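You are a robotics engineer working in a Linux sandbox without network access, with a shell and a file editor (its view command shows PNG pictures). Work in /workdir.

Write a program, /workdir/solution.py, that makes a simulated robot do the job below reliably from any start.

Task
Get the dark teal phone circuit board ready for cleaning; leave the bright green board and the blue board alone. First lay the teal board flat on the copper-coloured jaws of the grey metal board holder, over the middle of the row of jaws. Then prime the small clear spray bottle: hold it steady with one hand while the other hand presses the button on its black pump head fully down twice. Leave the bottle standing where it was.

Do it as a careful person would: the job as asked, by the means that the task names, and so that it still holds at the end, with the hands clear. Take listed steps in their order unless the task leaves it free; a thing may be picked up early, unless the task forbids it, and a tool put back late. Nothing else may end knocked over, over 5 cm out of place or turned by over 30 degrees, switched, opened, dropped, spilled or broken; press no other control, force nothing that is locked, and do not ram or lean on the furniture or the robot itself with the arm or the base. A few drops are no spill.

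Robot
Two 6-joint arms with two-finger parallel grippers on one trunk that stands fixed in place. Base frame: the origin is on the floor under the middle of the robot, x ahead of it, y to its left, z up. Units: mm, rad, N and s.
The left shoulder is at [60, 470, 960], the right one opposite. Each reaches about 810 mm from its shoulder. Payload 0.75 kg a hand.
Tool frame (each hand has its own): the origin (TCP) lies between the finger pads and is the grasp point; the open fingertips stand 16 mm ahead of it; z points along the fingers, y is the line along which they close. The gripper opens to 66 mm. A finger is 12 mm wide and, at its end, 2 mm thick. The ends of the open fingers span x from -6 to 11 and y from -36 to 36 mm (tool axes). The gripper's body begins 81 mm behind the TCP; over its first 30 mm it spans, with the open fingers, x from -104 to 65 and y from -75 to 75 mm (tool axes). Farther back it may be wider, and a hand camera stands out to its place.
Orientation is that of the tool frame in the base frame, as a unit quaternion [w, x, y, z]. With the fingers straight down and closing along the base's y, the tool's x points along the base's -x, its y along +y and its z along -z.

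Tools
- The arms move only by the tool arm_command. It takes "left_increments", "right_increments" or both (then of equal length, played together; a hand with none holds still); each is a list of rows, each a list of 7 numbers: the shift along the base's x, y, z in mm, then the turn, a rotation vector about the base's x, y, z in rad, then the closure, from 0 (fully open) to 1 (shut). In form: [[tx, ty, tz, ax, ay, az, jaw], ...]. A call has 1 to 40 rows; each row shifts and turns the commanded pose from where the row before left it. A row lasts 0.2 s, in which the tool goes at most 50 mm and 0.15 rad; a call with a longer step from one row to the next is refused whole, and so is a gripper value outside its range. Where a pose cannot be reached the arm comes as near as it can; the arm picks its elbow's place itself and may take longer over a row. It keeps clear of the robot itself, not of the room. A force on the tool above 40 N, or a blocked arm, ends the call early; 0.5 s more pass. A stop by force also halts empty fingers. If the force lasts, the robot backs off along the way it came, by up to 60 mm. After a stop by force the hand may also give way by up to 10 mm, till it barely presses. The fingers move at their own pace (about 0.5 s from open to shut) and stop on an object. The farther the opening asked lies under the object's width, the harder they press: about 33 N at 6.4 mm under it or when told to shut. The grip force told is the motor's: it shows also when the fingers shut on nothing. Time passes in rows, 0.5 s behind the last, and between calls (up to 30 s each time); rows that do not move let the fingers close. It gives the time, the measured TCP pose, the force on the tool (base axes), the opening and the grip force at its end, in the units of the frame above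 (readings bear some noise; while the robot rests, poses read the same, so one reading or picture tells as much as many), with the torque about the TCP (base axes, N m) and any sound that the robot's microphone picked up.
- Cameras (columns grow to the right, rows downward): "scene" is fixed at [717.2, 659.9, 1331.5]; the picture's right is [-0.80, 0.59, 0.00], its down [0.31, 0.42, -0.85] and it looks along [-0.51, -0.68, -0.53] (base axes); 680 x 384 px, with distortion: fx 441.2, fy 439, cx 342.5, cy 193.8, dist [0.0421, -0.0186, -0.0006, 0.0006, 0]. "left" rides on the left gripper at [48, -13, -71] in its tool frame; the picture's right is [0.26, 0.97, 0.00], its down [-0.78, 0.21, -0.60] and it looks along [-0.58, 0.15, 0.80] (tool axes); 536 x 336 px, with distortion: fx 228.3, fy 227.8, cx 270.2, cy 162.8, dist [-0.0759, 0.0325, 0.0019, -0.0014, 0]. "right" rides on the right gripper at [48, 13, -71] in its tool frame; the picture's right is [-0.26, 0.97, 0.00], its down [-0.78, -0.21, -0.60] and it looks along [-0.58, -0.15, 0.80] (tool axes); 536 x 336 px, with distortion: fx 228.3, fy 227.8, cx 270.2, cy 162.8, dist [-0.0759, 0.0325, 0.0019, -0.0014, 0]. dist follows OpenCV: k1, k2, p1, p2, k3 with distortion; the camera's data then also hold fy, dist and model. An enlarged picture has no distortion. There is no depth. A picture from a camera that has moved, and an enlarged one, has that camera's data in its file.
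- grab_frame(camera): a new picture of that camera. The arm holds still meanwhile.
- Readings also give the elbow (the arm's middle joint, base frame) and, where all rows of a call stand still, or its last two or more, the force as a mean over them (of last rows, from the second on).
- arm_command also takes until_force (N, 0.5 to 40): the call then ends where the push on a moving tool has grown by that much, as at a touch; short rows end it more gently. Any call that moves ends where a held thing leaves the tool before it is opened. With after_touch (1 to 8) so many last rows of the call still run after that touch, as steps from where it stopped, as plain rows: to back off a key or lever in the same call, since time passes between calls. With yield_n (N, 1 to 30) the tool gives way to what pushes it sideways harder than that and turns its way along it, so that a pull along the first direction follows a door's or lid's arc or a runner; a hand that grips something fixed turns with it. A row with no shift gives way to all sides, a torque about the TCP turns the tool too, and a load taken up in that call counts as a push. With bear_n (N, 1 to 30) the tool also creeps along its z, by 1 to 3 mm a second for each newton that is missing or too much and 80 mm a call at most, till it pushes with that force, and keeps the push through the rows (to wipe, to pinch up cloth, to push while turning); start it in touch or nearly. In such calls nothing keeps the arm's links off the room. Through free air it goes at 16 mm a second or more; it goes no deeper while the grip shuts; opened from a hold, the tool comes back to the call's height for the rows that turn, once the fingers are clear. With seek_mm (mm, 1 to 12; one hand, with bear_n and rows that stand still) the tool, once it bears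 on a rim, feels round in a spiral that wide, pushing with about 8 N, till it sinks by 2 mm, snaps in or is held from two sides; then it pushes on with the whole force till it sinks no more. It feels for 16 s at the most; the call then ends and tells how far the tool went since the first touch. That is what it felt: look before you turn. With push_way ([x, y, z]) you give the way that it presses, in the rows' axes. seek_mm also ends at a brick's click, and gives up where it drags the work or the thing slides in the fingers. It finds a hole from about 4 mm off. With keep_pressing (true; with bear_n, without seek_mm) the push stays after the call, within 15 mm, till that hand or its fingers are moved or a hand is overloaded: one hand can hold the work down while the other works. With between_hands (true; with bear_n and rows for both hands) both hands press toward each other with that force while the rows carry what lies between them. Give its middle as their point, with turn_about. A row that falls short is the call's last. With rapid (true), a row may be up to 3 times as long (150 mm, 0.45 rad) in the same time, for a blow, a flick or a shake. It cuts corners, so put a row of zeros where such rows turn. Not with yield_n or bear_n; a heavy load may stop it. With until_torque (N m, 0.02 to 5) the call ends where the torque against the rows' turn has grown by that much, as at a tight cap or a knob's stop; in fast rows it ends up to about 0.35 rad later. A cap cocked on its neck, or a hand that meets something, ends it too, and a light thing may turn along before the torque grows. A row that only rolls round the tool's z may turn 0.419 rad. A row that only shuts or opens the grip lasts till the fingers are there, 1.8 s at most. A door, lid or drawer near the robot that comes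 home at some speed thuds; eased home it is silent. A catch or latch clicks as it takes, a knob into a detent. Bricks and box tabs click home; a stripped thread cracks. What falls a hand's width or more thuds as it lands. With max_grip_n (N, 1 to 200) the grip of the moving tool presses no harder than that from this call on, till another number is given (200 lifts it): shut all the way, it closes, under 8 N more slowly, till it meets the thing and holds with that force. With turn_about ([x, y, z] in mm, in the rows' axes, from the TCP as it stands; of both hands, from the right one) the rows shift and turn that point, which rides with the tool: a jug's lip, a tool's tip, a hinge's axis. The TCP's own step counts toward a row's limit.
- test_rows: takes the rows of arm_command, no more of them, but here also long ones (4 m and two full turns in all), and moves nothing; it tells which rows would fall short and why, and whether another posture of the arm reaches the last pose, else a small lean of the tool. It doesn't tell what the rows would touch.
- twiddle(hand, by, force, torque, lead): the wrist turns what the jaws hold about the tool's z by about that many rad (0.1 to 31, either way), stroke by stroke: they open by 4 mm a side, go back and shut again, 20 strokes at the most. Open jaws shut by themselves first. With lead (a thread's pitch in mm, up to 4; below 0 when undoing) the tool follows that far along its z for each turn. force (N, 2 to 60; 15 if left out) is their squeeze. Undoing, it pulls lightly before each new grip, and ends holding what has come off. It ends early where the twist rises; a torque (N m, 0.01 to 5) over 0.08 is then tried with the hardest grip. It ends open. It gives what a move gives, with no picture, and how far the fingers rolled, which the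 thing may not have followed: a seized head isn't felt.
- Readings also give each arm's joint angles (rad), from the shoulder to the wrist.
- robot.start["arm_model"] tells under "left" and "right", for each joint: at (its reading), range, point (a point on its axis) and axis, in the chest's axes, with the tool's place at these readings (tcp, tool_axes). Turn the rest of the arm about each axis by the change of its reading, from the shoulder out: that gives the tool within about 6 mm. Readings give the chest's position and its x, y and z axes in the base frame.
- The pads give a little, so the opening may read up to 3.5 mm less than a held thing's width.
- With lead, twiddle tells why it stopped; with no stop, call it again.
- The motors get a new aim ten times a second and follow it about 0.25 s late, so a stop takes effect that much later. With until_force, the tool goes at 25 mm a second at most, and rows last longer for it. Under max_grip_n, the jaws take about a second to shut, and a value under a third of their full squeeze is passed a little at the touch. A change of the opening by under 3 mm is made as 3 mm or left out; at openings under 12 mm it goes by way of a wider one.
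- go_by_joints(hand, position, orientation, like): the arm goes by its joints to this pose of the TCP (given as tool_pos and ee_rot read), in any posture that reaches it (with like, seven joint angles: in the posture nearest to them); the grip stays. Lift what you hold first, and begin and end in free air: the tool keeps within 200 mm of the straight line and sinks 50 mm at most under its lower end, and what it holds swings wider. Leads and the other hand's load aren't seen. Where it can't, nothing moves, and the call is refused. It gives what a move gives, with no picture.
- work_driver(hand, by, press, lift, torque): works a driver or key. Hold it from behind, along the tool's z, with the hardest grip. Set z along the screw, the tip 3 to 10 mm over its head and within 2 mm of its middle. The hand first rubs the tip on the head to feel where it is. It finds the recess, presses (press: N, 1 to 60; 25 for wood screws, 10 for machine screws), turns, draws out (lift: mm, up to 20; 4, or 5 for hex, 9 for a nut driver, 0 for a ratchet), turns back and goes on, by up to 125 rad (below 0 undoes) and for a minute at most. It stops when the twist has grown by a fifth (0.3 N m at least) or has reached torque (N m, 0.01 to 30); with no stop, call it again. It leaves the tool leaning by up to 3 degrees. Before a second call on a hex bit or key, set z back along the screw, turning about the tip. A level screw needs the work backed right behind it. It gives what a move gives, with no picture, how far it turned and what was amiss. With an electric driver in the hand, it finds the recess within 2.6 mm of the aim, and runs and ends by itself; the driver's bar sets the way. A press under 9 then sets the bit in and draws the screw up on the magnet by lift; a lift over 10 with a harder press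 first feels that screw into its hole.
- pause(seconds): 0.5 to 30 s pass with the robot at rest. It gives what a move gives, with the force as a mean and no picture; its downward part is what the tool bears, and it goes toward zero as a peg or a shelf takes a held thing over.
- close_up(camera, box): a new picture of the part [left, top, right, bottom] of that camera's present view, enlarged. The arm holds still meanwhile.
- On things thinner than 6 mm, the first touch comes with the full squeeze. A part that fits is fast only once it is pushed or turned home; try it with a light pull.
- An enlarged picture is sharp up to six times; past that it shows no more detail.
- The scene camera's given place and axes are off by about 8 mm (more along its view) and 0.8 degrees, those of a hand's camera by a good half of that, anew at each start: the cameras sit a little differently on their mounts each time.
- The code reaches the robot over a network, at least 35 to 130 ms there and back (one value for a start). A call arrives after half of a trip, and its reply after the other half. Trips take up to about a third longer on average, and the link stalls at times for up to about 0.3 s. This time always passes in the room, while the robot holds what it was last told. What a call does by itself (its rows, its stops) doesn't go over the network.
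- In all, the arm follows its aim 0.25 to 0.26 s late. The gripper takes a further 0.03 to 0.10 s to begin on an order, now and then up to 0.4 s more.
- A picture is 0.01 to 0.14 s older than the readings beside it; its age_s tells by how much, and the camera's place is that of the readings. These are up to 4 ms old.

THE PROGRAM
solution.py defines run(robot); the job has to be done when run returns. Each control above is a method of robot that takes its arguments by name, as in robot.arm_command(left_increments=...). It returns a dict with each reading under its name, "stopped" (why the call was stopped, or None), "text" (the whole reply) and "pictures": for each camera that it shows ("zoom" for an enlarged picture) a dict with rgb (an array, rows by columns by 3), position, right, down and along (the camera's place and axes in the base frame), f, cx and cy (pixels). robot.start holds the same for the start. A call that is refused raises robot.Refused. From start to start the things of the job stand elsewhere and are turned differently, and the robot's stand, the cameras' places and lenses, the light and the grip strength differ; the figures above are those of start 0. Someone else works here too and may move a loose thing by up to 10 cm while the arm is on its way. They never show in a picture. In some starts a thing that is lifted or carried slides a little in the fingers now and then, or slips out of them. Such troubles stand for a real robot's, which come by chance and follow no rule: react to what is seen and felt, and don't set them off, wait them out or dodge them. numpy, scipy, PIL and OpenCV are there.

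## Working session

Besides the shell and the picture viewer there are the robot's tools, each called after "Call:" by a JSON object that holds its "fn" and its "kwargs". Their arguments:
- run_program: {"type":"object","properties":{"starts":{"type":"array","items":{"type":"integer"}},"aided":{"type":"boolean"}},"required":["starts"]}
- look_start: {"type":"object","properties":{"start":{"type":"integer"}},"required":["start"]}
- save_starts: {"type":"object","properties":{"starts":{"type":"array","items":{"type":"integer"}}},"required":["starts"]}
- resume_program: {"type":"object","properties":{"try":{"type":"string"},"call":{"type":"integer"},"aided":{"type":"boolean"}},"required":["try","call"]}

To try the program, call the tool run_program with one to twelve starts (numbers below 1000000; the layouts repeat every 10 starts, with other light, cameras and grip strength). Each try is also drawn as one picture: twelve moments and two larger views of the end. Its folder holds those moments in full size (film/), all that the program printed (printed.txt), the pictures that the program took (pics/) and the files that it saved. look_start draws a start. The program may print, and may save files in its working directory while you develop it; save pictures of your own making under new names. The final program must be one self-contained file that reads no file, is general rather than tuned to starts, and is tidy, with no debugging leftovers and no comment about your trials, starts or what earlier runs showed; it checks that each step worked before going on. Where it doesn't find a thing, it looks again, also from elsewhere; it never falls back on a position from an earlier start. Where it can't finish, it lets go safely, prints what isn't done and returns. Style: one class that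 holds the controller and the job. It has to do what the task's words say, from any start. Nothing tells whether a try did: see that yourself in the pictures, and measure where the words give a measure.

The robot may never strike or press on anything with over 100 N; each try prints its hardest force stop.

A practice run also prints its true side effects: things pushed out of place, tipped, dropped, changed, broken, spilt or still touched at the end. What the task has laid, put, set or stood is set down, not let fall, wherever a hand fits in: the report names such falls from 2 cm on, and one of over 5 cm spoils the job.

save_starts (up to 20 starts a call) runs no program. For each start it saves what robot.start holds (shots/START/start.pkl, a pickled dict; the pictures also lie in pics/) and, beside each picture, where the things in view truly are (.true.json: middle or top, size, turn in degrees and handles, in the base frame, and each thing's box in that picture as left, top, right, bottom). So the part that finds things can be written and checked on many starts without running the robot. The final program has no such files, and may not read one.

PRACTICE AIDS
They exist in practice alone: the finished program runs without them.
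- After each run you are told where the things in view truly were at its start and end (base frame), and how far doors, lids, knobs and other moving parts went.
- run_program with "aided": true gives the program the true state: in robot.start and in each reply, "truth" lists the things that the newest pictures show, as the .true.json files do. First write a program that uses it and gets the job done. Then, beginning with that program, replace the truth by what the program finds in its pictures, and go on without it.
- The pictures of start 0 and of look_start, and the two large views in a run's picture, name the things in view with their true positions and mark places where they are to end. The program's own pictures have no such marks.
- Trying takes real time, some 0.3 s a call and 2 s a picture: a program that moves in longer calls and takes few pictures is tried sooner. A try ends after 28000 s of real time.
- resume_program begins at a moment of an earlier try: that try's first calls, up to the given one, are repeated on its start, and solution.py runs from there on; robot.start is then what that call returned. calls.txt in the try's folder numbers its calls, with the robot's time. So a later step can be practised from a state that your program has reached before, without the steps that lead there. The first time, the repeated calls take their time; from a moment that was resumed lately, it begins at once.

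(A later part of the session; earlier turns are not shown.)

```bash
cd /workdir && ls && wc -l src/*.py && cat build.sh && cat src/d_job.py
```

```text
__pycache__
ana_f2.py
ana_fric.py
ana_mv.py
ba_board.py
board_ba.pkl
build.sh
core.py
devlib.txt
hp.pkl
kin.py
mont.py
ov_grip.py
pics
rect_holder.py
ref_board.py
ref_finger.py
ref_finger2.py
ref_finger3.py
ref_holder.py
refine.py
refit.py
runs
shots
show.py
solution.py
src
start0
test_plan.py
test_scene.py
tools.py
vis.py
  211 src/a_models.py
  213 src/b_vision.py
  137 src/c_arm.py
  433 src/d_job.py
   21 src/exp1.py
   61 src/z_dev.py
 1076 total
#!/bin/sh
cd /workdir
cat src/a_models.py src/b_vision.py src/c_arm.py src/d_job.py > core.py
if [ "$1" = final ]; then cp core.py solution.py; else cat core.py src/z_dev.py $2 > solution.py; fi
python3 -m py_compile solution.py && wc -l solution.py
# ---------------------------------------------------------------- the job

TRAVEL_Z = BENCH_Z + 195      # a tool this high clears everything that the job uses
LIFT = 17.0                   # how high the board is carried above what lies under it
BOARD_SQUEEZE, BOTTLE_SQUEEZE = 200.0, 10.0
PRESS_STEP, PRESS_LIMIT = 4.0, 33.0
HOLD_HEIGHT, HOLD_LEAN = 73.0, np.radians(75)
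LEAST_MATCH = {"board": 0.55, "holder": 0.4, "bottle": 0.42}
SPREAD = {False: [20, 20, 6, 0.015, 0.015, 0.2], True: [15, 15, 15, 0.07, 0.07, 0.2]}
SHIFTS = [np.eye(4)] + [pose(place=sign * step) for sign in (-1, 1) for step in 7 * np.eye(3)]
TURNS = [pose(turn(sign * step)) for sign in (-1, 1) for step in 0.13 * np.eye(3)]


class Job:
    """The controller of both arms, and the job that they do."""

    def __init__(self, robot):
        self.robot = robot
        self.troubles = (RuntimeError, robot.Refused)
        self.arms = {hand: make_arm(robot.start, hand) for hand in HANDS}
        self.cameras = {name: make_view(picture) for name, picture in robot.start["pictures"].items()}
        self.places = {}      # the latest pose of each thing
        self.holder_measured = False
        self.clicks = self.presses = 0
        self.load = None      # while the board is held: the hand, its pose in it, where it came from

    # ------------------------------------------------------------ moving

    def call(self, control, **arguments):
        reply = getattr(self.robot, control)(**arguments)
        self.clicks += "click" in reply["text"]
        for hand, arm in self.arms.items():
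            arm.tool, arm.opening = read_tool(reply, hand), reply[hand + "_grip_width"]
            arm.angles = np.array(reply[hand + "_joint angles"])[JOINTS]
        return reply

    def play(self, hand, steps, **options):
        arm = self.arms[hand]
        rows = [[*map(float, step), arm.closure] for step in steps]
        for first in range(0, len(rows), 40):
            reply = self.call("arm_command", **{hand + "_increments": rows[first:first + 40]}, **options)
            if reply["stopped"]:
                arm.wind[:] = 0
                raise RuntimeError(f"the {hand} arm was stopped: {reply['stopped']}")
        return reply

    def follow(self, hand, path):
        """Go along a path of joint angles, leading each joint by what friction holds it back."""
        arm = self.arms[hand]
        aim, steps = forward(arm, path[0] + SLACK * arm.wind)[0], []
        for before, after in zip(path, path[1:]):
            arm.wind = np.clip(arm.wind + (after - before) / 0.001, -1, 1)
            last, aim = aim, forward(arm, after + SLACK * arm.wind)[0]
            parts = 1 + int(max(np.divide(gap_between(last, aim), (45, 0.14))))
            steps += [step_between(last, aim) / parts] * parts
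        return self.play(hand, steps + [np.zeros(6)])

    def move(self, hand, goal, tolerance=3.0, rounds=3):
        """Go straight to the goal, and make up for what the arm falls short."""
        arm = self.arms[hand]
        for _ in range(rounds):
            if np.linalg.norm(step_between(arm.tool, goal) * LEVER) < tolerance:
                break
            path = straight_path(arm, arm.tool, goal, arm.angles)
            if path is None:
                raise RuntimeError(f"the {hand} hand cannot reach {goal[:3, 3].round()}")
            self.follow(hand, path)

    def raised(self, hand, tool):
        """A pose at travel height above the given one, drawn in as far as the reach calls for."""
        arm, rise = self.arms[hand], max(0, TRAVEL_Z - tool[2, 3])
        poses = [shift(*turn(UP * heading(arm, tool)) @ [-pull, 0, rise]) @ tool for pull in (0, 20, 40, 60)]
        return min(poses, key=lambda above: round(strain(arm, posture(arm, above)), 1))

    def travel(self, hand, goal):
        """Go to the goal over the top of everything, unless it is close by."""
        arm = self.arms[hand]
        distance, angle = gap_between(arm.tool, goal)
        if distance > 110 or angle > 0.6:
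            self.move(hand, self.raised(hand, arm.tool), 25)
            above = self.raised(hand, goal)
            angles, before = posture(arm, above), arm.angles
            if angles is None:
                raise RuntimeError(f"the {hand} hand cannot reach {goal[:3, 3].round()}")
            quaternion = np.roll(Rotation.from_matrix(above[:3, :3]).as_quat(), 1)
            reply = self.call("go_by_joints", hand=hand, position=above[:3, 3].tolist(),
                              orientation=quaternion.tolist(), like=np.insert(angles, 2, 0).tolist())
            arm.wind = np.clip((angles - before) / 0.03, -1, 1)
            if reply["stopped"]:
                raise RuntimeError(f"the {hand} arm was stopped: {reply['stopped']}")
        self.move(hand, goal, 10)

    def park(self, hand):
        outward = np.sign(self.arms[hand].points[1, 1])
        self.travel(hand, shift(300, 380 * outward, BENCH_Z + 300) @ FINGERS_DOWN)

    def grip(self, hand, closure, force=200):
        self.arms[hand].closure = closure
        self.play(hand, np.zeros((3, 6)), max_grip_n=force)

    # ------------------------------------------------------------ looking

    def look(self, camera, points=None):
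        """A new picture, enlarged around the points if any are given, with the fingers ruled out."""
        arm, whole = self.arms.get(camera), self.cameras[camera]
        if arm:
            whole.pose = arm.tool @ arm.mount
        box = None if points is None else box_around(whole, points, 12)
        if box:
            view = make_view(self.robot.close_up(camera=camera, box=box)["pictures"]["zoom"])
        else:
            view = make_view(self.robot.grab_frame(camera=camera)["pictures"][camera])
        if arm:
            arm.tool = view.pose @ inverse(arm.given_mount)
            view.pose = arm.tool @ arm.mount
            for side in (-1, 1):
                hide(view, apply(arm.tool, finger_shape(side, arm.opening)))
        return view

    def calibrate(self, hand):
        """Find where the hand's camera truly sits, from its picture of the open fingers."""
        arm = self.arms[hand]
        if arm.mount_match > 0.9:
            return
        fingers = wire([finger_rim(side, arm.opening) for side in (-1, 1)], 0.7)
        view = self.look(hand, apply(arm.tool, corners(-12, 20, -46, 46, 4, TIP_Z)))
        view.pose, view.clear = arm.given_mount, np.ones_like(view.clear)
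        found = max((fit(view, fingers, shift(x, y), [5, 5, 5, 0.006, 0.006, 0.006],
                         (4, 3, 2, 1.5, 1, 0.7, 0.5, 0.5), np.eye(4))
                     for x in (-8, -4, 0, 4, 8) for y in (-10, -6, -2, 2, 6, 10)), key=lambda f: f.rank)
        if found.match > arm.mount_match:
            arm.mount, arm.mount_match = inverse(found.pose) @ arm.given_mount, found.match

    def view_of(self, camera, name, place=None):
        view = self.look(camera, None if place is None else apply(place, corners(*BOUNDS[name])))
        if name == "holder" and camera in HANDS and "board" in self.places:
            hide(view, apply(self.places["board"], [(x, y, BOARD_FACE) for x, y in BOARD_OUTLINE]))
        return view

    def measure(self, camera, name, place):
        """The thing's pose, from an enlarged picture of where it is expected, or None."""
        view = self.view_of(camera, name, place)
        guesses = [place @ nudge for nudge in (SHIFTS if name == "bottle" else SHIFTS + TURNS)]
        found = ranked_fits(view, name, guesses, SPREAD[camera in HANDS])[0]
        if found.match < LEAST_MATCH[name] or found.shown < 0.2:
            return None
        if name == "board":
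            return found.pose if is_teal(view, found.pose) else None
        return unturned(found.pose) if name == "bottle" else found.pose

    def search(self, camera, name, area, levels):
        """The thing's pose, from a whole picture and enlargements of the likely places, or None."""
        view = self.view_of(camera, name)
        guesses = [guess for level in levels for guess in guess_places(view, name, area, level, 8)]
        tried = []
        for found in ranked_fits(view, name, guesses, SPREAD[camera in HANDS]):
            if found.rank > 0.2 and all(gap_between(found.pose, other)[0] > 15 for other in tried):
                tried.append(found.pose)
                place = self.measure(camera, name, found.pose)
                if place is not None:
                    return place
        return None

    def viewpoints(self):
        """Cameras to search the bench with, one after another, each brought into place."""
        yield "scene"
        for hand in HANDS:
            self.park(hand)
        yield "scene"
        for hand, arm in self.arms.items():
            outward = np.sign(arm.points[1, 1])
            for x, y in ((260, 280), (280, 60), (420, 200)):
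                self.travel(hand, shift(x, y * outward, BENCH_Z + 270) @ FINGERS_DOWN)
                yield hand
            self.park(hand)

    def survey(self, name):
        """Find a thing anywhere on the bench."""
        for camera in self.viewpoints():
            levels = (BENCH_Z,) if camera == "scene" else (BENCH_Z - 15, BENCH_Z + 15)
            place = self.search(camera, name, BENCH_AREA, levels)
            if place is not None:
                place[2, 3] = max(place[2, 3], BENCH_Z)
                self.places[name] = place
                return
        raise RuntimeError(f"the {name} is nowhere to be seen")

    def track(self, hand, name, expected=True):
        """Measure a thing anew with a hand's camera, seeking round about if it is not as expected."""
        self.calibrate(hand)
        before = self.places.pop(name)
        place = self.measure(hand, name, before) if expected else None
        if place is None:
            x, y, z = before[:3, 3]
            place = self.search(hand, name, (x - 170, x + 170, y - 170, y + 170), (z - 16, z, z + 16))
        if place is None:
            raise RuntimeError(f"the {name} is not where it was seen")
        self.places[name] = place
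        return gap_between(before, place)[0]

    def visit(self, hand, name, grip):
        self.travel(hand, lookout(self.places[name] @ grip))
        self.track(hand, name, expected=False)

    def approach(self, hand, name, grip, distances):
        """Come up to a grip on the thing in stages, measuring it anew at each."""
        self.travel(hand, backed(self.places[name] @ grip, distances[0]))
        for distance in distances:
            tolerance = 1.0 + 0.08 * distance
            for _ in range(3):
                self.move(hand, backed(self.places[name] @ grip, distance), tolerance)
                if self.track(hand, name) > 8 + 0.4 * distance:
                    raise RuntimeError(f"the {name} has moved")
                miss = step_between(self.arms[hand].tool, backed(self.places[name] @ grip, distance))
                if np.linalg.norm(miss * LEVER) < 2.5 * tolerance:
                    break
            else:
                raise RuntimeError(f"the {hand} hand cannot get to the {name}")

    # ------------------------------------------------------------ the board

    def plan_board(self):
        """Choose the hand, its lean on the board and which way round the board will lie."""
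        board, holder = self.places["board"], self.places["holder"]
        plans = []
        for hand, yaw, lean, end in product(HANDS, (0, np.pi), np.radians(range(-45, 46, 5)), (0, np.pi)):
            arm, grip, seat = self.arms[hand], board_grip(yaw, lean), pose(turn(UP * end), UP * JAW_TOP)
            tools = [board @ grip, holder @ seat @ grip]
            postures = [posture(arm, tool) for tool in tools]
            cost = sum(strain(arm, angles) for angles in postures)
            if cost < np.inf:
                cost += 0.5 * max(strain(arm, posture(arm, lookout(tool))) for tool in tools)
                cost += 0.02 * max(0, 25 - min(body_clearance(tool, self.places["bottle"]) for tool in tools))
                cost += abs(lean) + 0.05 * abs(postures[1][5] - postures[0][5])
                plans.append(SimpleNamespace(cost=cost, hand=hand, grip=grip, seat=seat, tools=tools,
                                             angles=postures[0]))
        for plan in sorted(plans, key=lambda plan: plan.cost):
            if straight_path(self.arms[plan.hand], *plan.tools, plan.angles, 60) is not None:
                return plan
        raise RuntimeError("no hand can take the board to the holder")

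    def fit_fingers(self, grip):
        """Where along the board to take it, and how wide to open, so as to miss the holder."""
        def room_for(choice):
            gap = finger_clearance(self.places["board"] @ shift(choice[0]) @ grip, choice[1],
                                   self.places["holder"])
            return min(gap, 5) - 0.02 * abs(choice[0]) + 0.05 * choice[1]
        along, opening = max(product(BOARD_GRIP_PLACES, (FULL_OPENING, 61, 57)), key=room_for)
        return shift(along) @ grip, opening

    def pick_board(self, plan):
        hand, arm = plan.hand, self.arms[plan.hand]
        grip, opening = self.fit_fingers(plan.grip)
        self.approach(hand, "board", grip, (50, 20))
        if opening < FULL_OPENING:
            self.grip(hand, 1 - opening / FULL_OPENING)
        self.approach(hand, "board", grip, (7,))
        self.move(hand, self.places["board"] @ shift(z=-2.5) @ grip, 0, 2)
        self.grip(hand, 1.0, BOARD_SQUEEZE)
        self.load = SimpleNamespace(hand=hand, pose=inverse(grip), origin=self.places["board"])
        self.carry_to(shift(z=LIFT) @ self.load.origin, 5)
        self.check_load()

    def check_load(self):
        """Measure how the board sits in the fingers."""
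        arm = self.arms[self.load.hand]
        place = self.measure(self.load.hand, "board", arm.tool @ self.load.pose)
        if place is None or abs(apply(inverse(arm.tool), place[:3, 3])[2] - TIP_Z) > 12:
            raise RuntimeError("the board is not in the fingers")
        self.places["board"], self.load.pose = place, inverse(arm.tool) @ place

    def carry_to(self, place, tolerance=3.0, rounds=3):
        if abs(self.arms[self.load.hand].opening - BOARD_WIDTH) > 5:
            raise RuntimeError("the board is not between the fingers")
        self.move(self.load.hand, place @ inverse(self.load.pose), tolerance, rounds)

    def put_board(self, plan):
        """Line the board up with the row of jaws, bring it in along the row and set it down."""
        def over(height, along=0.0):
            return self.places["holder"] @ shift(along, 0, height) @ plan.seat

        along = apply(inverse(self.places["holder"]), self.places["board"][:3, 3])[0]
        if abs(along) > 130:
            self.carry_to(over(LIFT - JAW_TOP, 165 * np.sign(along)), 8, 1)
        here = self.arms[plan.hand].tool @ self.load.pose
        self.carry_to(shift(z=max(0, over(LIFT)[2, 3] - here[2, 3])) @ here, 5, 2)
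        self.carry_to(over(LIFT), 5, 2)
        self.check_load()
        if self.track(plan.hand, "holder") > 15:
            raise RuntimeError("the holder has moved")
        self.carry_to(over(7), 2.5)
        self.check_load()
        self.carry_to(over(0.5), 1.5, 2)
        self.grip(plan.hand, 0.0)
        self.load, self.places["board"] = None, over(0)
        self.move(plan.hand, backed(self.arms[plan.hand].tool, 30), 10, 1)

    def board_lies_well(self, hand):
        if gap_between(self.places["board"], self.places["holder"])[0] > 130:
            return False
        self.track(hand, "holder")
        seat = inverse(self.places["holder"]) @ self.places["board"]
        return (np.hypot(*seat[:2, 3]) < 8 and abs(seat[2, 3] - JAW_TOP) < 4
                and tilt_of(seat) < 0.05 and abs(seat[1, 0]) < 0.2)

    def lay_board(self):
        for name in ("bottle", "board", "holder"):
            if name not in self.places:
                self.survey(name)
                self.holder_measured &= name != "holder"
        plan = self.plan_board()
        if not self.holder_measured:
            self.visit(plan.hand, "holder", plan.seat @ plan.grip)
            self.approach(plan.hand, "holder", plan.seat @ plan.grip, (45,))
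            self.holder_measured = True
        self.visit(plan.hand, "board", plan.grip)
        if self.board_lies_well(plan.hand):
            return
        plan = self.plan_board()
        self.pick_board(plan)
        self.put_board(plan)
        self.travel(plan.hand, lookout(self.places["board"] @ plan.grip))
        self.track(plan.hand, "board")
        if not self.board_lies_well(plan.hand):
            raise RuntimeError("the board does not lie flat on the middle of the jaws")

    # ------------------------------------------------------------ the bottle

    def plan_bottle(self):
        """The nearer hand presses from above, the other holds from the side."""
        bottle = self.places["bottle"]
        presser, helper = sorted(HANDS, key=lambda hand: np.linalg.norm(
            self.arms[hand].points[1] - bottle[:3, 3]))
        arm = self.arms[presser]
        presses = {lean: shift(z=BUTTON_TOP) @ leaning(heading(arm, bottle), -lean)
                   for lean in np.radians(range(0, 31, 3))}
        lean = min(presses, key=lambda lean: lean + strain(arm, posture(arm, bottle @ presses[lean])))
        hold = shift(z=HOLD_HEIGHT) @ leaning(heading(self.arms[helper], bottle), -HOLD_LEAN) @ shift(z=TIP_Z)
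        return SimpleNamespace(presser=presser, helper=helper, press=presses[lean], hold=hold)

    def hold_bottle(self, plan):
        self.visit(plan.helper, "bottle", plan.hold)
        self.approach(plan.helper, "bottle", plan.hold, (70, 35, 0))
        self.grip(plan.helper, 1.0, BOTTLE_SQUEEZE)

    def press_button(self, plan):
        """Bear down step by step till the pump clicks home, then let it come up again.

        The shoulder and elbow make the force; the wrist keeps the fingertips over the button.
        """
        if abs(self.arms[plan.helper].opening - 2 * BOTTLE_BODY[0]) > 7:
            raise RuntimeError("the bottle is not held")
        hand, arm = plan.presser, self.arms[plan.presser]
        top = self.places["bottle"] @ plan.press
        self.move(hand, top, 2, 2)
        rest, aim, clicks, home = arm.tool, arm.angles, self.clicks, False
        way_back = straight_path(arm, rest, backed(top, 12), aim)
        if way_back is None:
            raise RuntimeError("the pressing hand is at the end of its reach")
        for _ in range(16):
            home = self.clicks > clicks
            jacobian, miss = forward(arm, arm.angles)[1], step_between(arm.tool, top)
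            change = np.linalg.solve(jacobian, [0, 0, -PRESS_STEP, 0, 0, 0]) * [1, 1, 1, 0, 0, 0]
            change[3:5] = np.linalg.solve(jacobian[:2, 3:5], miss[:2])
            try:
                reply = self.follow(hand, [aim, aim + change / 2, aim + change])
            finally:
                self.presses += self.clicks > clicks and not home
            aim = aim + change
            depth, force = top[2, 3] - arm.tool[2, 3], reply[hand + "_contact_force"][2]
            if home or force > PRESS_LIMIT or depth > 3 * BUTTON_TRAVEL:
                break
        self.follow(hand, np.vstack([np.linspace(aim, way_back[0], 4)[:-1], way_back]))
        if self.clicks == clicks:
            raise RuntimeError("the button did not click home")

    def prime_bottle(self):
        if "bottle" not in self.places:
            self.survey("bottle")
        plan = self.plan_bottle()
        self.travel(plan.helper, self.raised(plan.helper, backed(self.places["bottle"] @ plan.hold, 130)))
        self.travel(plan.presser, self.raised(plan.presser, backed(self.places["bottle"] @ plan.press, 90)))
        self.track(plan.presser, "bottle", expected=False)
        from_above = self.places["bottle"]
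        self.hold_bottle(plan)
        self.places["bottle"] = from_above
        self.grip(plan.presser, 1.0)
        self.approach(plan.presser, "bottle", plan.press, (50, 25))
        while self.presses < 2:
            self.approach(plan.presser, "bottle", plan.press, (12,))
            self.press_button(plan)
        self.let_go()

    # ------------------------------------------------------------ the whole job

    def let_go(self):
        """Put down what is held and draw both hands back, the upper one first."""
        if self.load:
            load, arm = self.load, self.arms[self.load.hand]
            if abs(arm.opening - BOARD_WIDTH) < 5:
                self.carry_to(shift(z=max(0, (arm.tool @ load.pose - load.origin)[2, 3])) @ load.origin, 5)
                self.carry_to(shift(z=1) @ load.origin, 2, 2)
            self.load, self.places["board"] = None, arm.tool @ load.pose
            self.places["board"][2, 3] = load.origin[2, 3]
        for hand in sorted(HANDS, key=lambda hand: -self.arms[hand].tool[2, 3]):
            arm = self.arms[hand]
            if arm.closure == 1 and arm.opening > 10:
                self.grip(hand, 0.0)
            if arm.tool[2, 3] < TRAVEL_Z - 20:
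                self.move(hand, backed(arm.tool, 70), 15, 2)
            if arm.closure:
                self.grip(hand, 0.0)

    def recover(self):
        self.let_go()

    def attempt(self, step, tries):
        for _ in range(tries):
            try:
                step()
                return True
            except self.troubles as trouble:
                print("Starting this step again:", str(trouble)[:90])
                self.recover()
        return False

    def run(self):
        self.attempt(self.lay_board, 8)
        self.attempt(self.prime_bottle, 3)


def run(robot):
    Job(robot).run()
```

```bash
cd /workdir && cat src/a_models.py src/b_vision.py
```

```text
"""Lay the teal circuit board on the holder's jaws, then prime the spray bottle.

Things are found by fitting wire models of them to the edges in a picture. The
scene camera gives their rough places. Each hand then measures them against its
own fingertips, which cancels the errors of the arm and of the camera's mount.
Poses are 4 x 4 matrices in the base frame; units are mm, rad and N.
"""
from itertools import product
from types import SimpleNamespace

import cv2
import numpy as np
from scipy import fft
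from scipy.spatial.transform import Rotation

HANDS = ("left", "right")
UP = np.array([0.0, 0.0, 1.0])
BENCH_Z = 740.0                       # nominal; the fits measure it
BENCH_AREA = (200, 800, -560, 560)    # x and y limits of the part within reach

# Fingers, in the tool frame.
TIP_X, TIP_Z, TIP_HALF_WIDTH, FULL_OPENING = 2.5, 16.0, 5.0, 66.0

# Teal board: origin under its middle, x along its length.
BOARD_WIDTH = 50.0
BOARD_FACE = 1.4
BOARD_GRIP_PLACES = (1, 6, -5, -11, -17)      # along its length, where it has both long edges
BOARD_OUTLINE = [(-59, -25), (12, -25), (14, -13), (30, -13), (32, -4), (57, -2), (59, 6),
                 (59, 19.2), (34, 18.5), (32, 25), (-24, 25), (-24, -17.8), (-46, -18.8),
                 (-48, -8), (-59, -8)]
BOARD_PARTS = [(-12.1, 18.1, 2, 22.2, 2.7), (-10.9, 16.9, 3.1, 20.9, 2.7),
               (19.5, 29.7, 4.1, 21.5, 2.5), (14.6, 29.4, -11.4, 1.5, 2.4),
               (13.6, 27.7, -17.8, -13, 0.8), (-22, -14.2, -4, 8, 2.6),
               (-56, -51.1, -19.8, -12, 2.1), (34, 44.9, 13.6, 18.5, 2.4),
               (33, 41.9, 8.1, 11.9, 2.3), (45.9, 57.9, 5, 13.1, 2.5)]
BOARD_HOLES = [(-20.1, 21.6), (54.3, 15.1)]
BOARD_BARE_SPOTS = [(-40, -22), (-33, -23), (-27, -21), (-21, -16), (-19, 15), (-14, -18),
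                    (38, 0), (40, 4), (49, 1), (-55, -10), (-48, -22), (-21, -7)]

# Holder: origin on the bench under the middle of the row of jaws, x along the row.
JAW_TOP = 23.6
HOLDER_BOXES = [(-68, 68, -67, 26, 0, 15), (21, 38, -26, 26, 0, JAW_TOP), (-38, -21, -26, 26, 0, JAW_TOP),
                (58, 68, -26, 26, 0, 22), (-68, -58, -26, 26, 0, 22), (-86, -68, -9, 9, 0, 20),
                (-54, 32, -61, -35, 0, 20)]

# Bottle: upright cylinders (radius, bottom, top), origin under its middle.
BOTTLE_BODY, BOTTLE_SHOULDER = (19.0, 1.0, 83.0), (17.0, 83.0, 88.0)
PUMP_HEAD = [(12.6, 92.0, 107.0), (8.3, 107.0, 113.0), (6.8, 118.0, 132.0)]
BUTTON_TOP, BUTTON_TRAVEL = 132.0, 4.0


# ---------------------------------------------------------------- poses

def turn(vector):
    return cv2.Rodrigues(np.asarray(vector, float))[0]


def pose(axes=np.eye(3), place=(0, 0, 0)):
    matrix = np.eye(4)
    matrix[:3, :3], matrix[:3, 3] = axes, place
    return matrix


def shift(x=0.0, y=0.0, z=0.0):
    return pose(place=(x, y, z))


def apply(matrix, points):
    return np.asarray(points, float) @ matrix[:3, :3].T + matrix[:3, 3]


def step_between(a, b):
    """The shift and the rotation vector, in base axes, that take pose a to pose b."""
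    return np.r_[b[:3, 3] - a[:3, 3], Rotation.from_matrix(b[:3, :3] @ a[:3, :3].T).as_rotvec()]


def stepped(a, step):
    return pose(turn(step[3:]) @ a[:3, :3], a[:3, 3] + step[:3])


def gap_between(a, b):
    """Distance and angle between two poses."""
    step = step_between(a, b)
    return np.linalg.norm(step[:3]), np.linalg.norm(step[3:])


def tilt_of(matrix):
    return np.arccos(np.clip(matrix[2, 2], -1, 1))


def unturned(matrix):
    """The same place and tilt, with no turn about the thing's own axis."""
    return pose(turn(np.cross(UP, matrix[:3, 2])), matrix[:3, 3])


def levelled(matrix):
    return pose(turn(UP * np.arctan2(matrix[1, 0], matrix[0, 0])), matrix[:3, 3])


inverse = np.linalg.inv


# ---------------------------------------------------------------- wire models

def rectangle(x0, x1, y0, y1, z):
    return [(x0, y0, z), (x1, y0, z), (x1, y1, z), (x0, y1, z), (x0, y0, z)]


def circle(x, y, z, radius, sides=12):
    return [(x + radius * np.cos(a), y + radius * np.sin(a), z)
            for a in np.linspace(0, 2 * np.pi, sides + 1)]


def wire(lines, spacing=1.5):
    """Points along the polylines, with the direction of the line at each."""
    points, directions = [], []
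    for line in lines:
        line = np.array(line, float)
        for a, b in zip(line[:-1], line[1:]):
            length = np.linalg.norm(b - a)
            count = max(1, round(length / spacing) - 1)
            points.append(np.linspace(a, b, count + 2)[1:-1])
            directions.append(np.tile((b - a) / length, (count, 1)))
    return SimpleNamespace(points=np.vstack(points), directions=np.vstack(directions))


def board_wire():
    outline = [(x, y, BOARD_FACE) for x, y in BOARD_OUTLINE + BOARD_OUTLINE[:1]]
    return wire([outline] + [rectangle(*part) for part in BOARD_PARTS]
                + [circle(x, y, BOARD_FACE, 2.1, 8) for x, y in BOARD_HOLES])


def holder_wire():
    plate = 13.8
    lines = [rectangle(-20, 20, 15.8, 23.1, 15.4), rectangle(-2.9, 2.9, -13.4, 13.4, 14.8),
             rectangle(37.7, 64.5, -61.4, -32.5, 14.3), rectangle(-14.6, -9, -59.3, -35.5, 16.6),
             rectangle(-53.8, -37.3, -55.9, -40.7, 19.5), [(-20, -13.6, plate), (20, -13.6, plate)],
             [(-66.5, -27, plate), (-66.5, -66.5, plate), (66.5, -66.5, plate), (66.5, -27, plate)]]
    for side in (-1, 1):
        lines.append(rectangle(58.3 * side, 68 * side, -25.6, 25.6, 21.4))
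        lines += [[(x * side, y0, z), (x * side, y1, z)] for x, y0, y1, z in
                  ((26.3, -25.5, 25.5, JAW_TOP), (21.4, -25.5, 25.5, 19),
                   (34.8, -15, -5, JAW_TOP), (34.8, 5, 15, JAW_TOP))]
        lines += [[(24 * side, y, JAW_TOP), (33 * side, y, JAW_TOP)] for y in (-25.5, 25.5)]
        lines += [circle(32.3 * side, y, JAW_TOP, 5.2) for y in (-19.6, 0, 19.6)]
        lines += [[(40 * side, y, plate), (56 * side, y, plate)] for y in (-13.6, 25.2)]
    return wire(lines)


def finger_rim(side, opening):
    """A finger's outline as its hand's camera sees it: outer edge, tip, inner edge."""
    rim = np.array([(12.3, 12.5, -9), (7.25, 1.75, 16), (7.4, 0.05, 16), (-2.4, -0.1, 15.65),
                    (-11.3, 2.35, -9)])
    return (rim + [0, opening / 2, 0]) * [1, side, 1]


def finger_shape(side, opening):
    """The finger's outline, carried on past the edge of its camera's picture."""
    rim = finger_rim(side, opening)
    outer, inner = rim[0] + 1.6 * (rim[0] - rim[1]), rim[-1] + 1.6 * (rim[-1] - rim[-2])
    return np.vstack([outer, rim, inner, (outer + inner) / 2 - [0, 0, 15]])


def pierces(eye, points, cylinder):
    """Whether the lines of sight through the points pass through an upright cylinder."""
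    radius, bottom, top = cylinder
    rays = points - eye
    rise = np.where(abs(rays[:, 2]) < 1e-6, 1e-6, rays[:, 2])
    ends = np.sort([(bottom + 0.2 - eye[2]) / rise, (top - 0.2 - eye[2]) / rise], axis=0)
    nearest = np.clip(-(rays[:, :2] @ eye[:2]) / (rays[:, :2] ** 2).sum(1), *ends)
    return np.linalg.norm(eye[:2] + nearest[:, None] * rays[:, :2], axis=1) < radius - 0.2


def cylinder_rim(eye, cylinder, covers):
    """A cylinder's outline seen from the eye, less what overlaps the covering cylinders."""
    radius, bottom, top = cylinder
    facing = np.arctan2(eye[1], eye[0])
    spread = np.arccos(min(1.0, radius / np.hypot(eye[0], eye[1])))
    sides = [[(radius * np.cos(a), radius * np.sin(a), z) for z in (bottom, top)]
             for a in (facing - spread, facing + spread)]
    rings = [circle(0, 0, z, radius, round(6 * radius)) for z in (bottom, top)]
    rim = wire(sides + rings, 1.0 if radius < 15 else 2.5)
    shown = ~np.any([pierces(eye, rim.points, c) for c in [cylinder] + covers], axis=0)
    return SimpleNamespace(points=rim.points[shown], directions=rim.directions[shown])


def joined(wires):
    return SimpleNamespace(points=np.vstack([w.points for w in wires]),
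                           directions=np.vstack([w.directions for w in wires]))


def bottle_wire(eye):
    return joined([cylinder_rim(eye, part, PUMP_HEAD) for part in PUMP_HEAD]
                  + [cylinder_rim(eye, BOTTLE_BODY, PUMP_HEAD + [BOTTLE_SHOULDER])])


def corners(x0, x1, y0, y1, z0, z1):
    return np.array([(x, y, z) for x in (x0, x1) for y in (y0, y1) for z in (z0, z1)], float)


WIRES = {"board": board_wire(), "holder": holder_wire()}
BOUNDS = {"board": (-59, 59, -25, 25, 0, 3), "holder": (-68, 68, -67, 26, 0, 24),
          "bottle": (-19, 19, -19, 19, 0, BUTTON_TOP)}


def wire_of(name, view, place):
    if name == "bottle":
        return bottle_wire(apply(inverse(place), view.pose[:3, 3]))
    return WIRES[name]


# ---------------------------------------------------------------- pictures

def camera_pose(picture):
    axes = np.array([picture["right"], picture["down"], picture["along"]], float).T
    return pose(Rotation.from_matrix(axes).as_matrix(), picture["position"])


def make_view(picture):
    rgb = np.asarray(picture["rgb"])
    return SimpleNamespace(
        rgb=rgb, pose=camera_pose(picture),
        tone=cv2.GaussianBlur(np.sqrt(rgb.astype(np.float32) + 4), (0, 0), 0.8),
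        clear=np.ones(rgb.shape[:2], np.uint8),
        focal=np.array([picture["f"], picture.get("fy", picture["f"])], float),
        centre=np.array([picture["cx"], picture["cy"]], float),
        distortion=np.array(picture.get("dist", np.zeros(5)), float))


def project(view, points):
    local = (np.asarray(points, float) - view.pose[:3, 3]) @ view.pose[:3, :3]
    depth = np.maximum(local[..., 2], 1e-3)
    x, y = local[..., 0] / depth, local[..., 1] / depth
    k1, k2, p1, p2, k3 = view.distortion
    r = np.minimum(x * x + y * y, 4)
    radial = 1 + r * (k1 + r * (k2 + r * k3))
    ideal = np.stack([x * radial + 2 * p1 * x * y + p2 * (r + 2 * x * x),
                      y * radial + p1 * (r + 2 * y * y) + 2 * p2 * x * y], -1)
    return np.clip(ideal * view.focal + view.centre, -3e4, 3e4)


def sample(image, pixels):
    pixels = np.atleast_2d(pixels[..., 0]).astype(np.float32), np.atleast_2d(pixels[..., 1]).astype(np.float32)
    return cv2.remap(image, *pixels, cv2.INTER_LINEAR, borderMode=cv2.BORDER_REPLICATE)


def in_sight(view, pixels):
    height, width = view.clear.shape
    u, v = np.moveaxis(np.round(pixels).astype(int), -1, 0)
    inside = (u > 2) & (u < width - 3) & (v > 2) & (v < height - 3)
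    return inside & (view.clear[v.clip(0, height - 1), u.clip(0, width - 1)] > 0)


def hide(view, polygon):
    """Rule out the part of the picture that a polygon in the room covers."""
    pixels = [np.round(project(view, polygon)).astype(np.int32)]
    cv2.fillPoly(view.clear, pixels, 0)
    cv2.polylines(view.clear, pixels, True, 0, max(3, round(view.focal[0] / 60)))


def pixels_per_mm(view, points):
    return view.focal[0] / np.linalg.norm(points.mean(0) - view.pose[:3, 3])


def match_edges(view, points, directions, reach):
    """For each model point: the edge found across its line, that line's normal, a weight."""
    pixels = project(view, points)
    along = project(view, points + 0.2 * directions) - pixels
    along /= np.linalg.norm(along, axis=1, keepdims=True) + 1e-9
    normals = np.c_[-along[:, 1], along[:, 0]]
    count = int(2 * reach) + 4
    offsets = 0.5 * np.arange(-count, count + 1)
    scan = pixels[:, None] + offsets[:, None] * normals[:, None]
    before, middle, after = (sample(view.tone, scan + k * along[:, None]) for k in (-1, 0, 1))
    profile = (before + middle + after) / 3
    slope = np.linalg.norm(profile[:, 2:] - profile[:, :-2], axis=2)
    crosswise = np.linalg.norm(after - before, axis=2)[:, 2:-2] / 2
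    low, peak, high, offsets = slope[:, :-2], slope[:, 1:-1], slope[:, 2:], offsets[2:-2]
    merit = np.sqrt(peak) * np.exp(-0.5 * (offsets / (0.7 * reach)) ** 2)
    merit *= (peak >= low) & (peak > high) & (crosswise < 0.6 * peak)
    best = np.arange(len(points)), merit.argmax(1)
    low, peak, high = low[best], peak[best], high[best]
    weights = np.clip((peak - 0.1) / 0.3, 0, 1) * (merit[best] > 0) * in_sight(view, pixels)
    found = offsets[best[1]] + 0.25 * (low - high) / np.minimum(low - 2 * peak + high, -1e-6)
    return pixels + np.where(weights > 0, found, 0)[:, None] * normals, normals, weights


def fit(view, model, place, spread, reaches=(5, 4, 3, 2, 1.5, 1, 1, 0.7, 0.7), prior=None):
    """Move the model onto the picture's edges.

    spread is how far the pose may lie from the prior (shift and turn, base axes);
    reaches are the distances in mm at which edges are sought, round by round.
    """
    prior = place if prior is None else prior
    stiffness = 1 / np.asarray(spread, float) ** 2
    for reach_mm in reaches:
        points = apply(place, model.points)
        scale = pixels_per_mm(view, points)
        reach = np.clip(reach_mm * scale, 1.5, 40)
        edges, normals, weights = match_edges(view, points, model.directions @ place[:3, :3].T, reach)
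        for _ in range(3):
            points = apply(place, model.points)
            pixels = project(view, points)
            misses = ((edges - pixels) * normals).sum(1)
            pull = np.stack([((project(view, points + 0.1 * axis) - pixels) * normals).sum(1) / 0.1
                             for axis in np.eye(3)], 1)
            jacobian = np.c_[pull, np.cross(points - place[:3, 3], pull)]
            noise = 0.35 * reach
            trust = weights / (1 + (misses / noise) ** 2) ** 2 / (2 * noise ** 2)
            place = stepped(place, np.linalg.solve(
                jacobian.T @ (jacobian * trust[:, None]) + np.diag(stiffness),
                jacobian.T @ (trust * misses) + stiffness * step_between(place, prior)))
    shown = in_sight(view, pixels)
    matched = (weights * (abs(misses) < max(0.8, 0.4 * scale))).sum()
    return SimpleNamespace(pose=place, view=view, shown=shown.mean(),
                           match=matched / max(shown.sum(), 1),
                           rank=matched / (shown.sum() + 0.25 * len(shown)))


def edge_field(tone, blur):
    """Edge direction at each pixel, as a complex number with twice its angle."""
    slope = (cv2.Sobel(tone, cv2.CV_32F, 1, 0) + 1j * cv2.Sobel(tone, cv2.CV_32F, 0, 1)) / 8
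    field = (slope ** 2).sum(2) / ((abs(slope) ** 2).sum(2) + 0.3 ** 2)
    real, imaginary = (cv2.GaussianBlur(part, (0, 0), blur) for part in (field.real, field.imag))
    return real + 1j * imaginary


def ground_grid(area, level, cell):
    x, y = np.meshgrid(np.arange(area[0], area[1], cell), np.arange(area[2], area[3], cell))
    return np.dstack([x, y, np.full(x.shape, float(level))])


def peaks(scores, count, radius):
    """Row and column of the highest scores that lie well apart."""
    scores = scores.copy()
    for _ in range(count):
        row, column = np.unravel_index(scores.argmax(), scores.shape)
        yield row, column
        scores[max(row - radius, 0):row + radius + 1, max(column - radius, 0):column + radius + 1] = -np.inf


def guess_flat(view, model, area, level, count):
    """Likely poses of a flat thing, by turning its wire over a top view of the bench."""
    cell, height = 2.0, model.points[:, 2].mean()
    fine = project(view, ground_grid(area, level + height, cell / 2))
    field = edge_field(cv2.GaussianBlur(sample(view.tone, fine), (0, 0), 0.7), 1.6)
    field = (field * in_sight(view, fine))[::2, ::2]
    size = [fft.next_fast_len(n + 50) for n in field.shape]
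    spectrum = fft.fft2(field, size)
    grid = ground_grid(area, level, cell)
    sight = grid.mean((0, 1)) - view.pose[:3, 3]
    best, best_yaw = np.full(field.shape, -np.inf), np.zeros(field.shape)
    for yaw in np.radians(np.arange(0, 360, 5)):
        points, directions = model.points @ turn(UP * yaw).T, model.directions @ turn(UP * yaw).T
        flat = points[:, :2] - np.outer(points[:, 2] - height, sight[:2] / sight[2])
        columns, rows = np.round(flat / cell).astype(int).T
        template = np.zeros(size, np.complex64)
        np.add.at(template, (rows, columns), (directions[:, 1] - 1j * directions[:, 0]) ** 2)
        scores = fft.ifft2(spectrum * fft.fft2(template).conj()).real[:best.shape[0], :best.shape[1]]
        best_yaw[scores > best] = yaw
        best = np.maximum(best, scores)
    return [pose(turn(UP * best_yaw[at]), grid[at]) for at in peaks(best, count, 3)]


def guess_bottle(view, area, level, count):
    """Likely places of the bottle: where a pump head would be dark and its outline on edges."""
    grid = ground_grid(area, level, 2.0 if area[1] - area[0] < 400 else 3.0)
    eye = view.pose[:3, 3]
    blur = max(0.8, 0.8 * pixels_per_mm(view, grid[:, 0] + 110 * UP))
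    field = edge_field(view.tone, blur)
    field = np.dstack([field.real, field.imag])
    light = cv2.GaussianBlur(view.tone.max(2), (0, 0), blur)
    scores = np.zeros(grid.shape[:2])
    for row in range(0, grid.shape[0], 40):
        for column in range(0, grid.shape[1], 40):
            tile = np.s_[row:row + 40, column:column + 40]
            places = grid[tile].reshape(-1, 1, 3)
            rim = bottle_wire(eye - places.mean((0, 1)))
            points = places + rim.points[::2]
            pixels = project(view, points)
            along = (project(view, points + 0.2 * rim.directions[::2]) - pixels) @ [1, 1j]
            edges = (sample(field, pixels) @ [1, 1j]) * (-1j * along / (abs(along) + 1e-9)).conj() ** 2
            inner = project(view, places + np.outer([95, 100, 105, 110, 121, 125, 129], UP))
            dark = np.clip((12 - sample(light, inner)) / 3, 0, 1) * in_sight(view, inner)
            score = (edges.real * in_sight(view, pixels)).mean(1) * dark.mean(1)
            scores[tile] = score.reshape(grid[tile].shape[:2])
    return [pose(place=grid[at]) for at in peaks(scores, count, 2)]


def is_teal(view, place):
    """False where the board's bare spots are plainly green or blue; glare tells nothing."""
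    pixels = project(view, apply(place, [(x, y, BOARD_FACE) for x, y in BOARD_BARE_SPOTS]))
    colours = sample(view.rgb, pixels)[0][in_sight(view, pixels)].astype(float)
    coloured = colours[colours[:, 1:].max(1) > 1.5 * colours[:, 0] + 5]
    if len(coloured) < 3:
        return True
    red, green, blue = np.median(coloured, axis=0)
    return 0.35 * (green - red) < blue - red < 2.5 * (green - red)


def guess_places(view, name, area, level, count):
    if name == "bottle":
        return guess_bottle(view, area, level, count)
    return guess_flat(view, WIRES[name], area, level, count)


def ranked_fits(view, name, guesses, spread):
    """Fits begun from the most promising guesses, the one that explains most edges first."""
    rough = [fit(view, wire_of(name, view, g), g, spread, (6, 4, 3, 2)) for g in guesses]
    fits = []
    for first, guess in sorted(zip(rough, guesses), key=lambda pair: -pair[0].rank)[:5]:
        model = wire_of(name, view, first.pose)
        fits.append(fit(view, model, first.pose, spread, (3, 2, 1.5, 1, 1, 0.7, 0.7), guess))
    return sorted(fits, key=lambda found: -found.rank)


def box_around(view, points, margin):
    """The part of the view that shows the points, or None if they lie outside it."""
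    pixels = project(view, points)
    low = np.maximum(pixels.min(0) - margin, 0)
    high = np.minimum(pixels.max(0) + margin, np.array(view.clear.shape[::-1]) - 1)
    return [int(n) for n in (*low, *high)] if (high - low).min() > 20 else None
```

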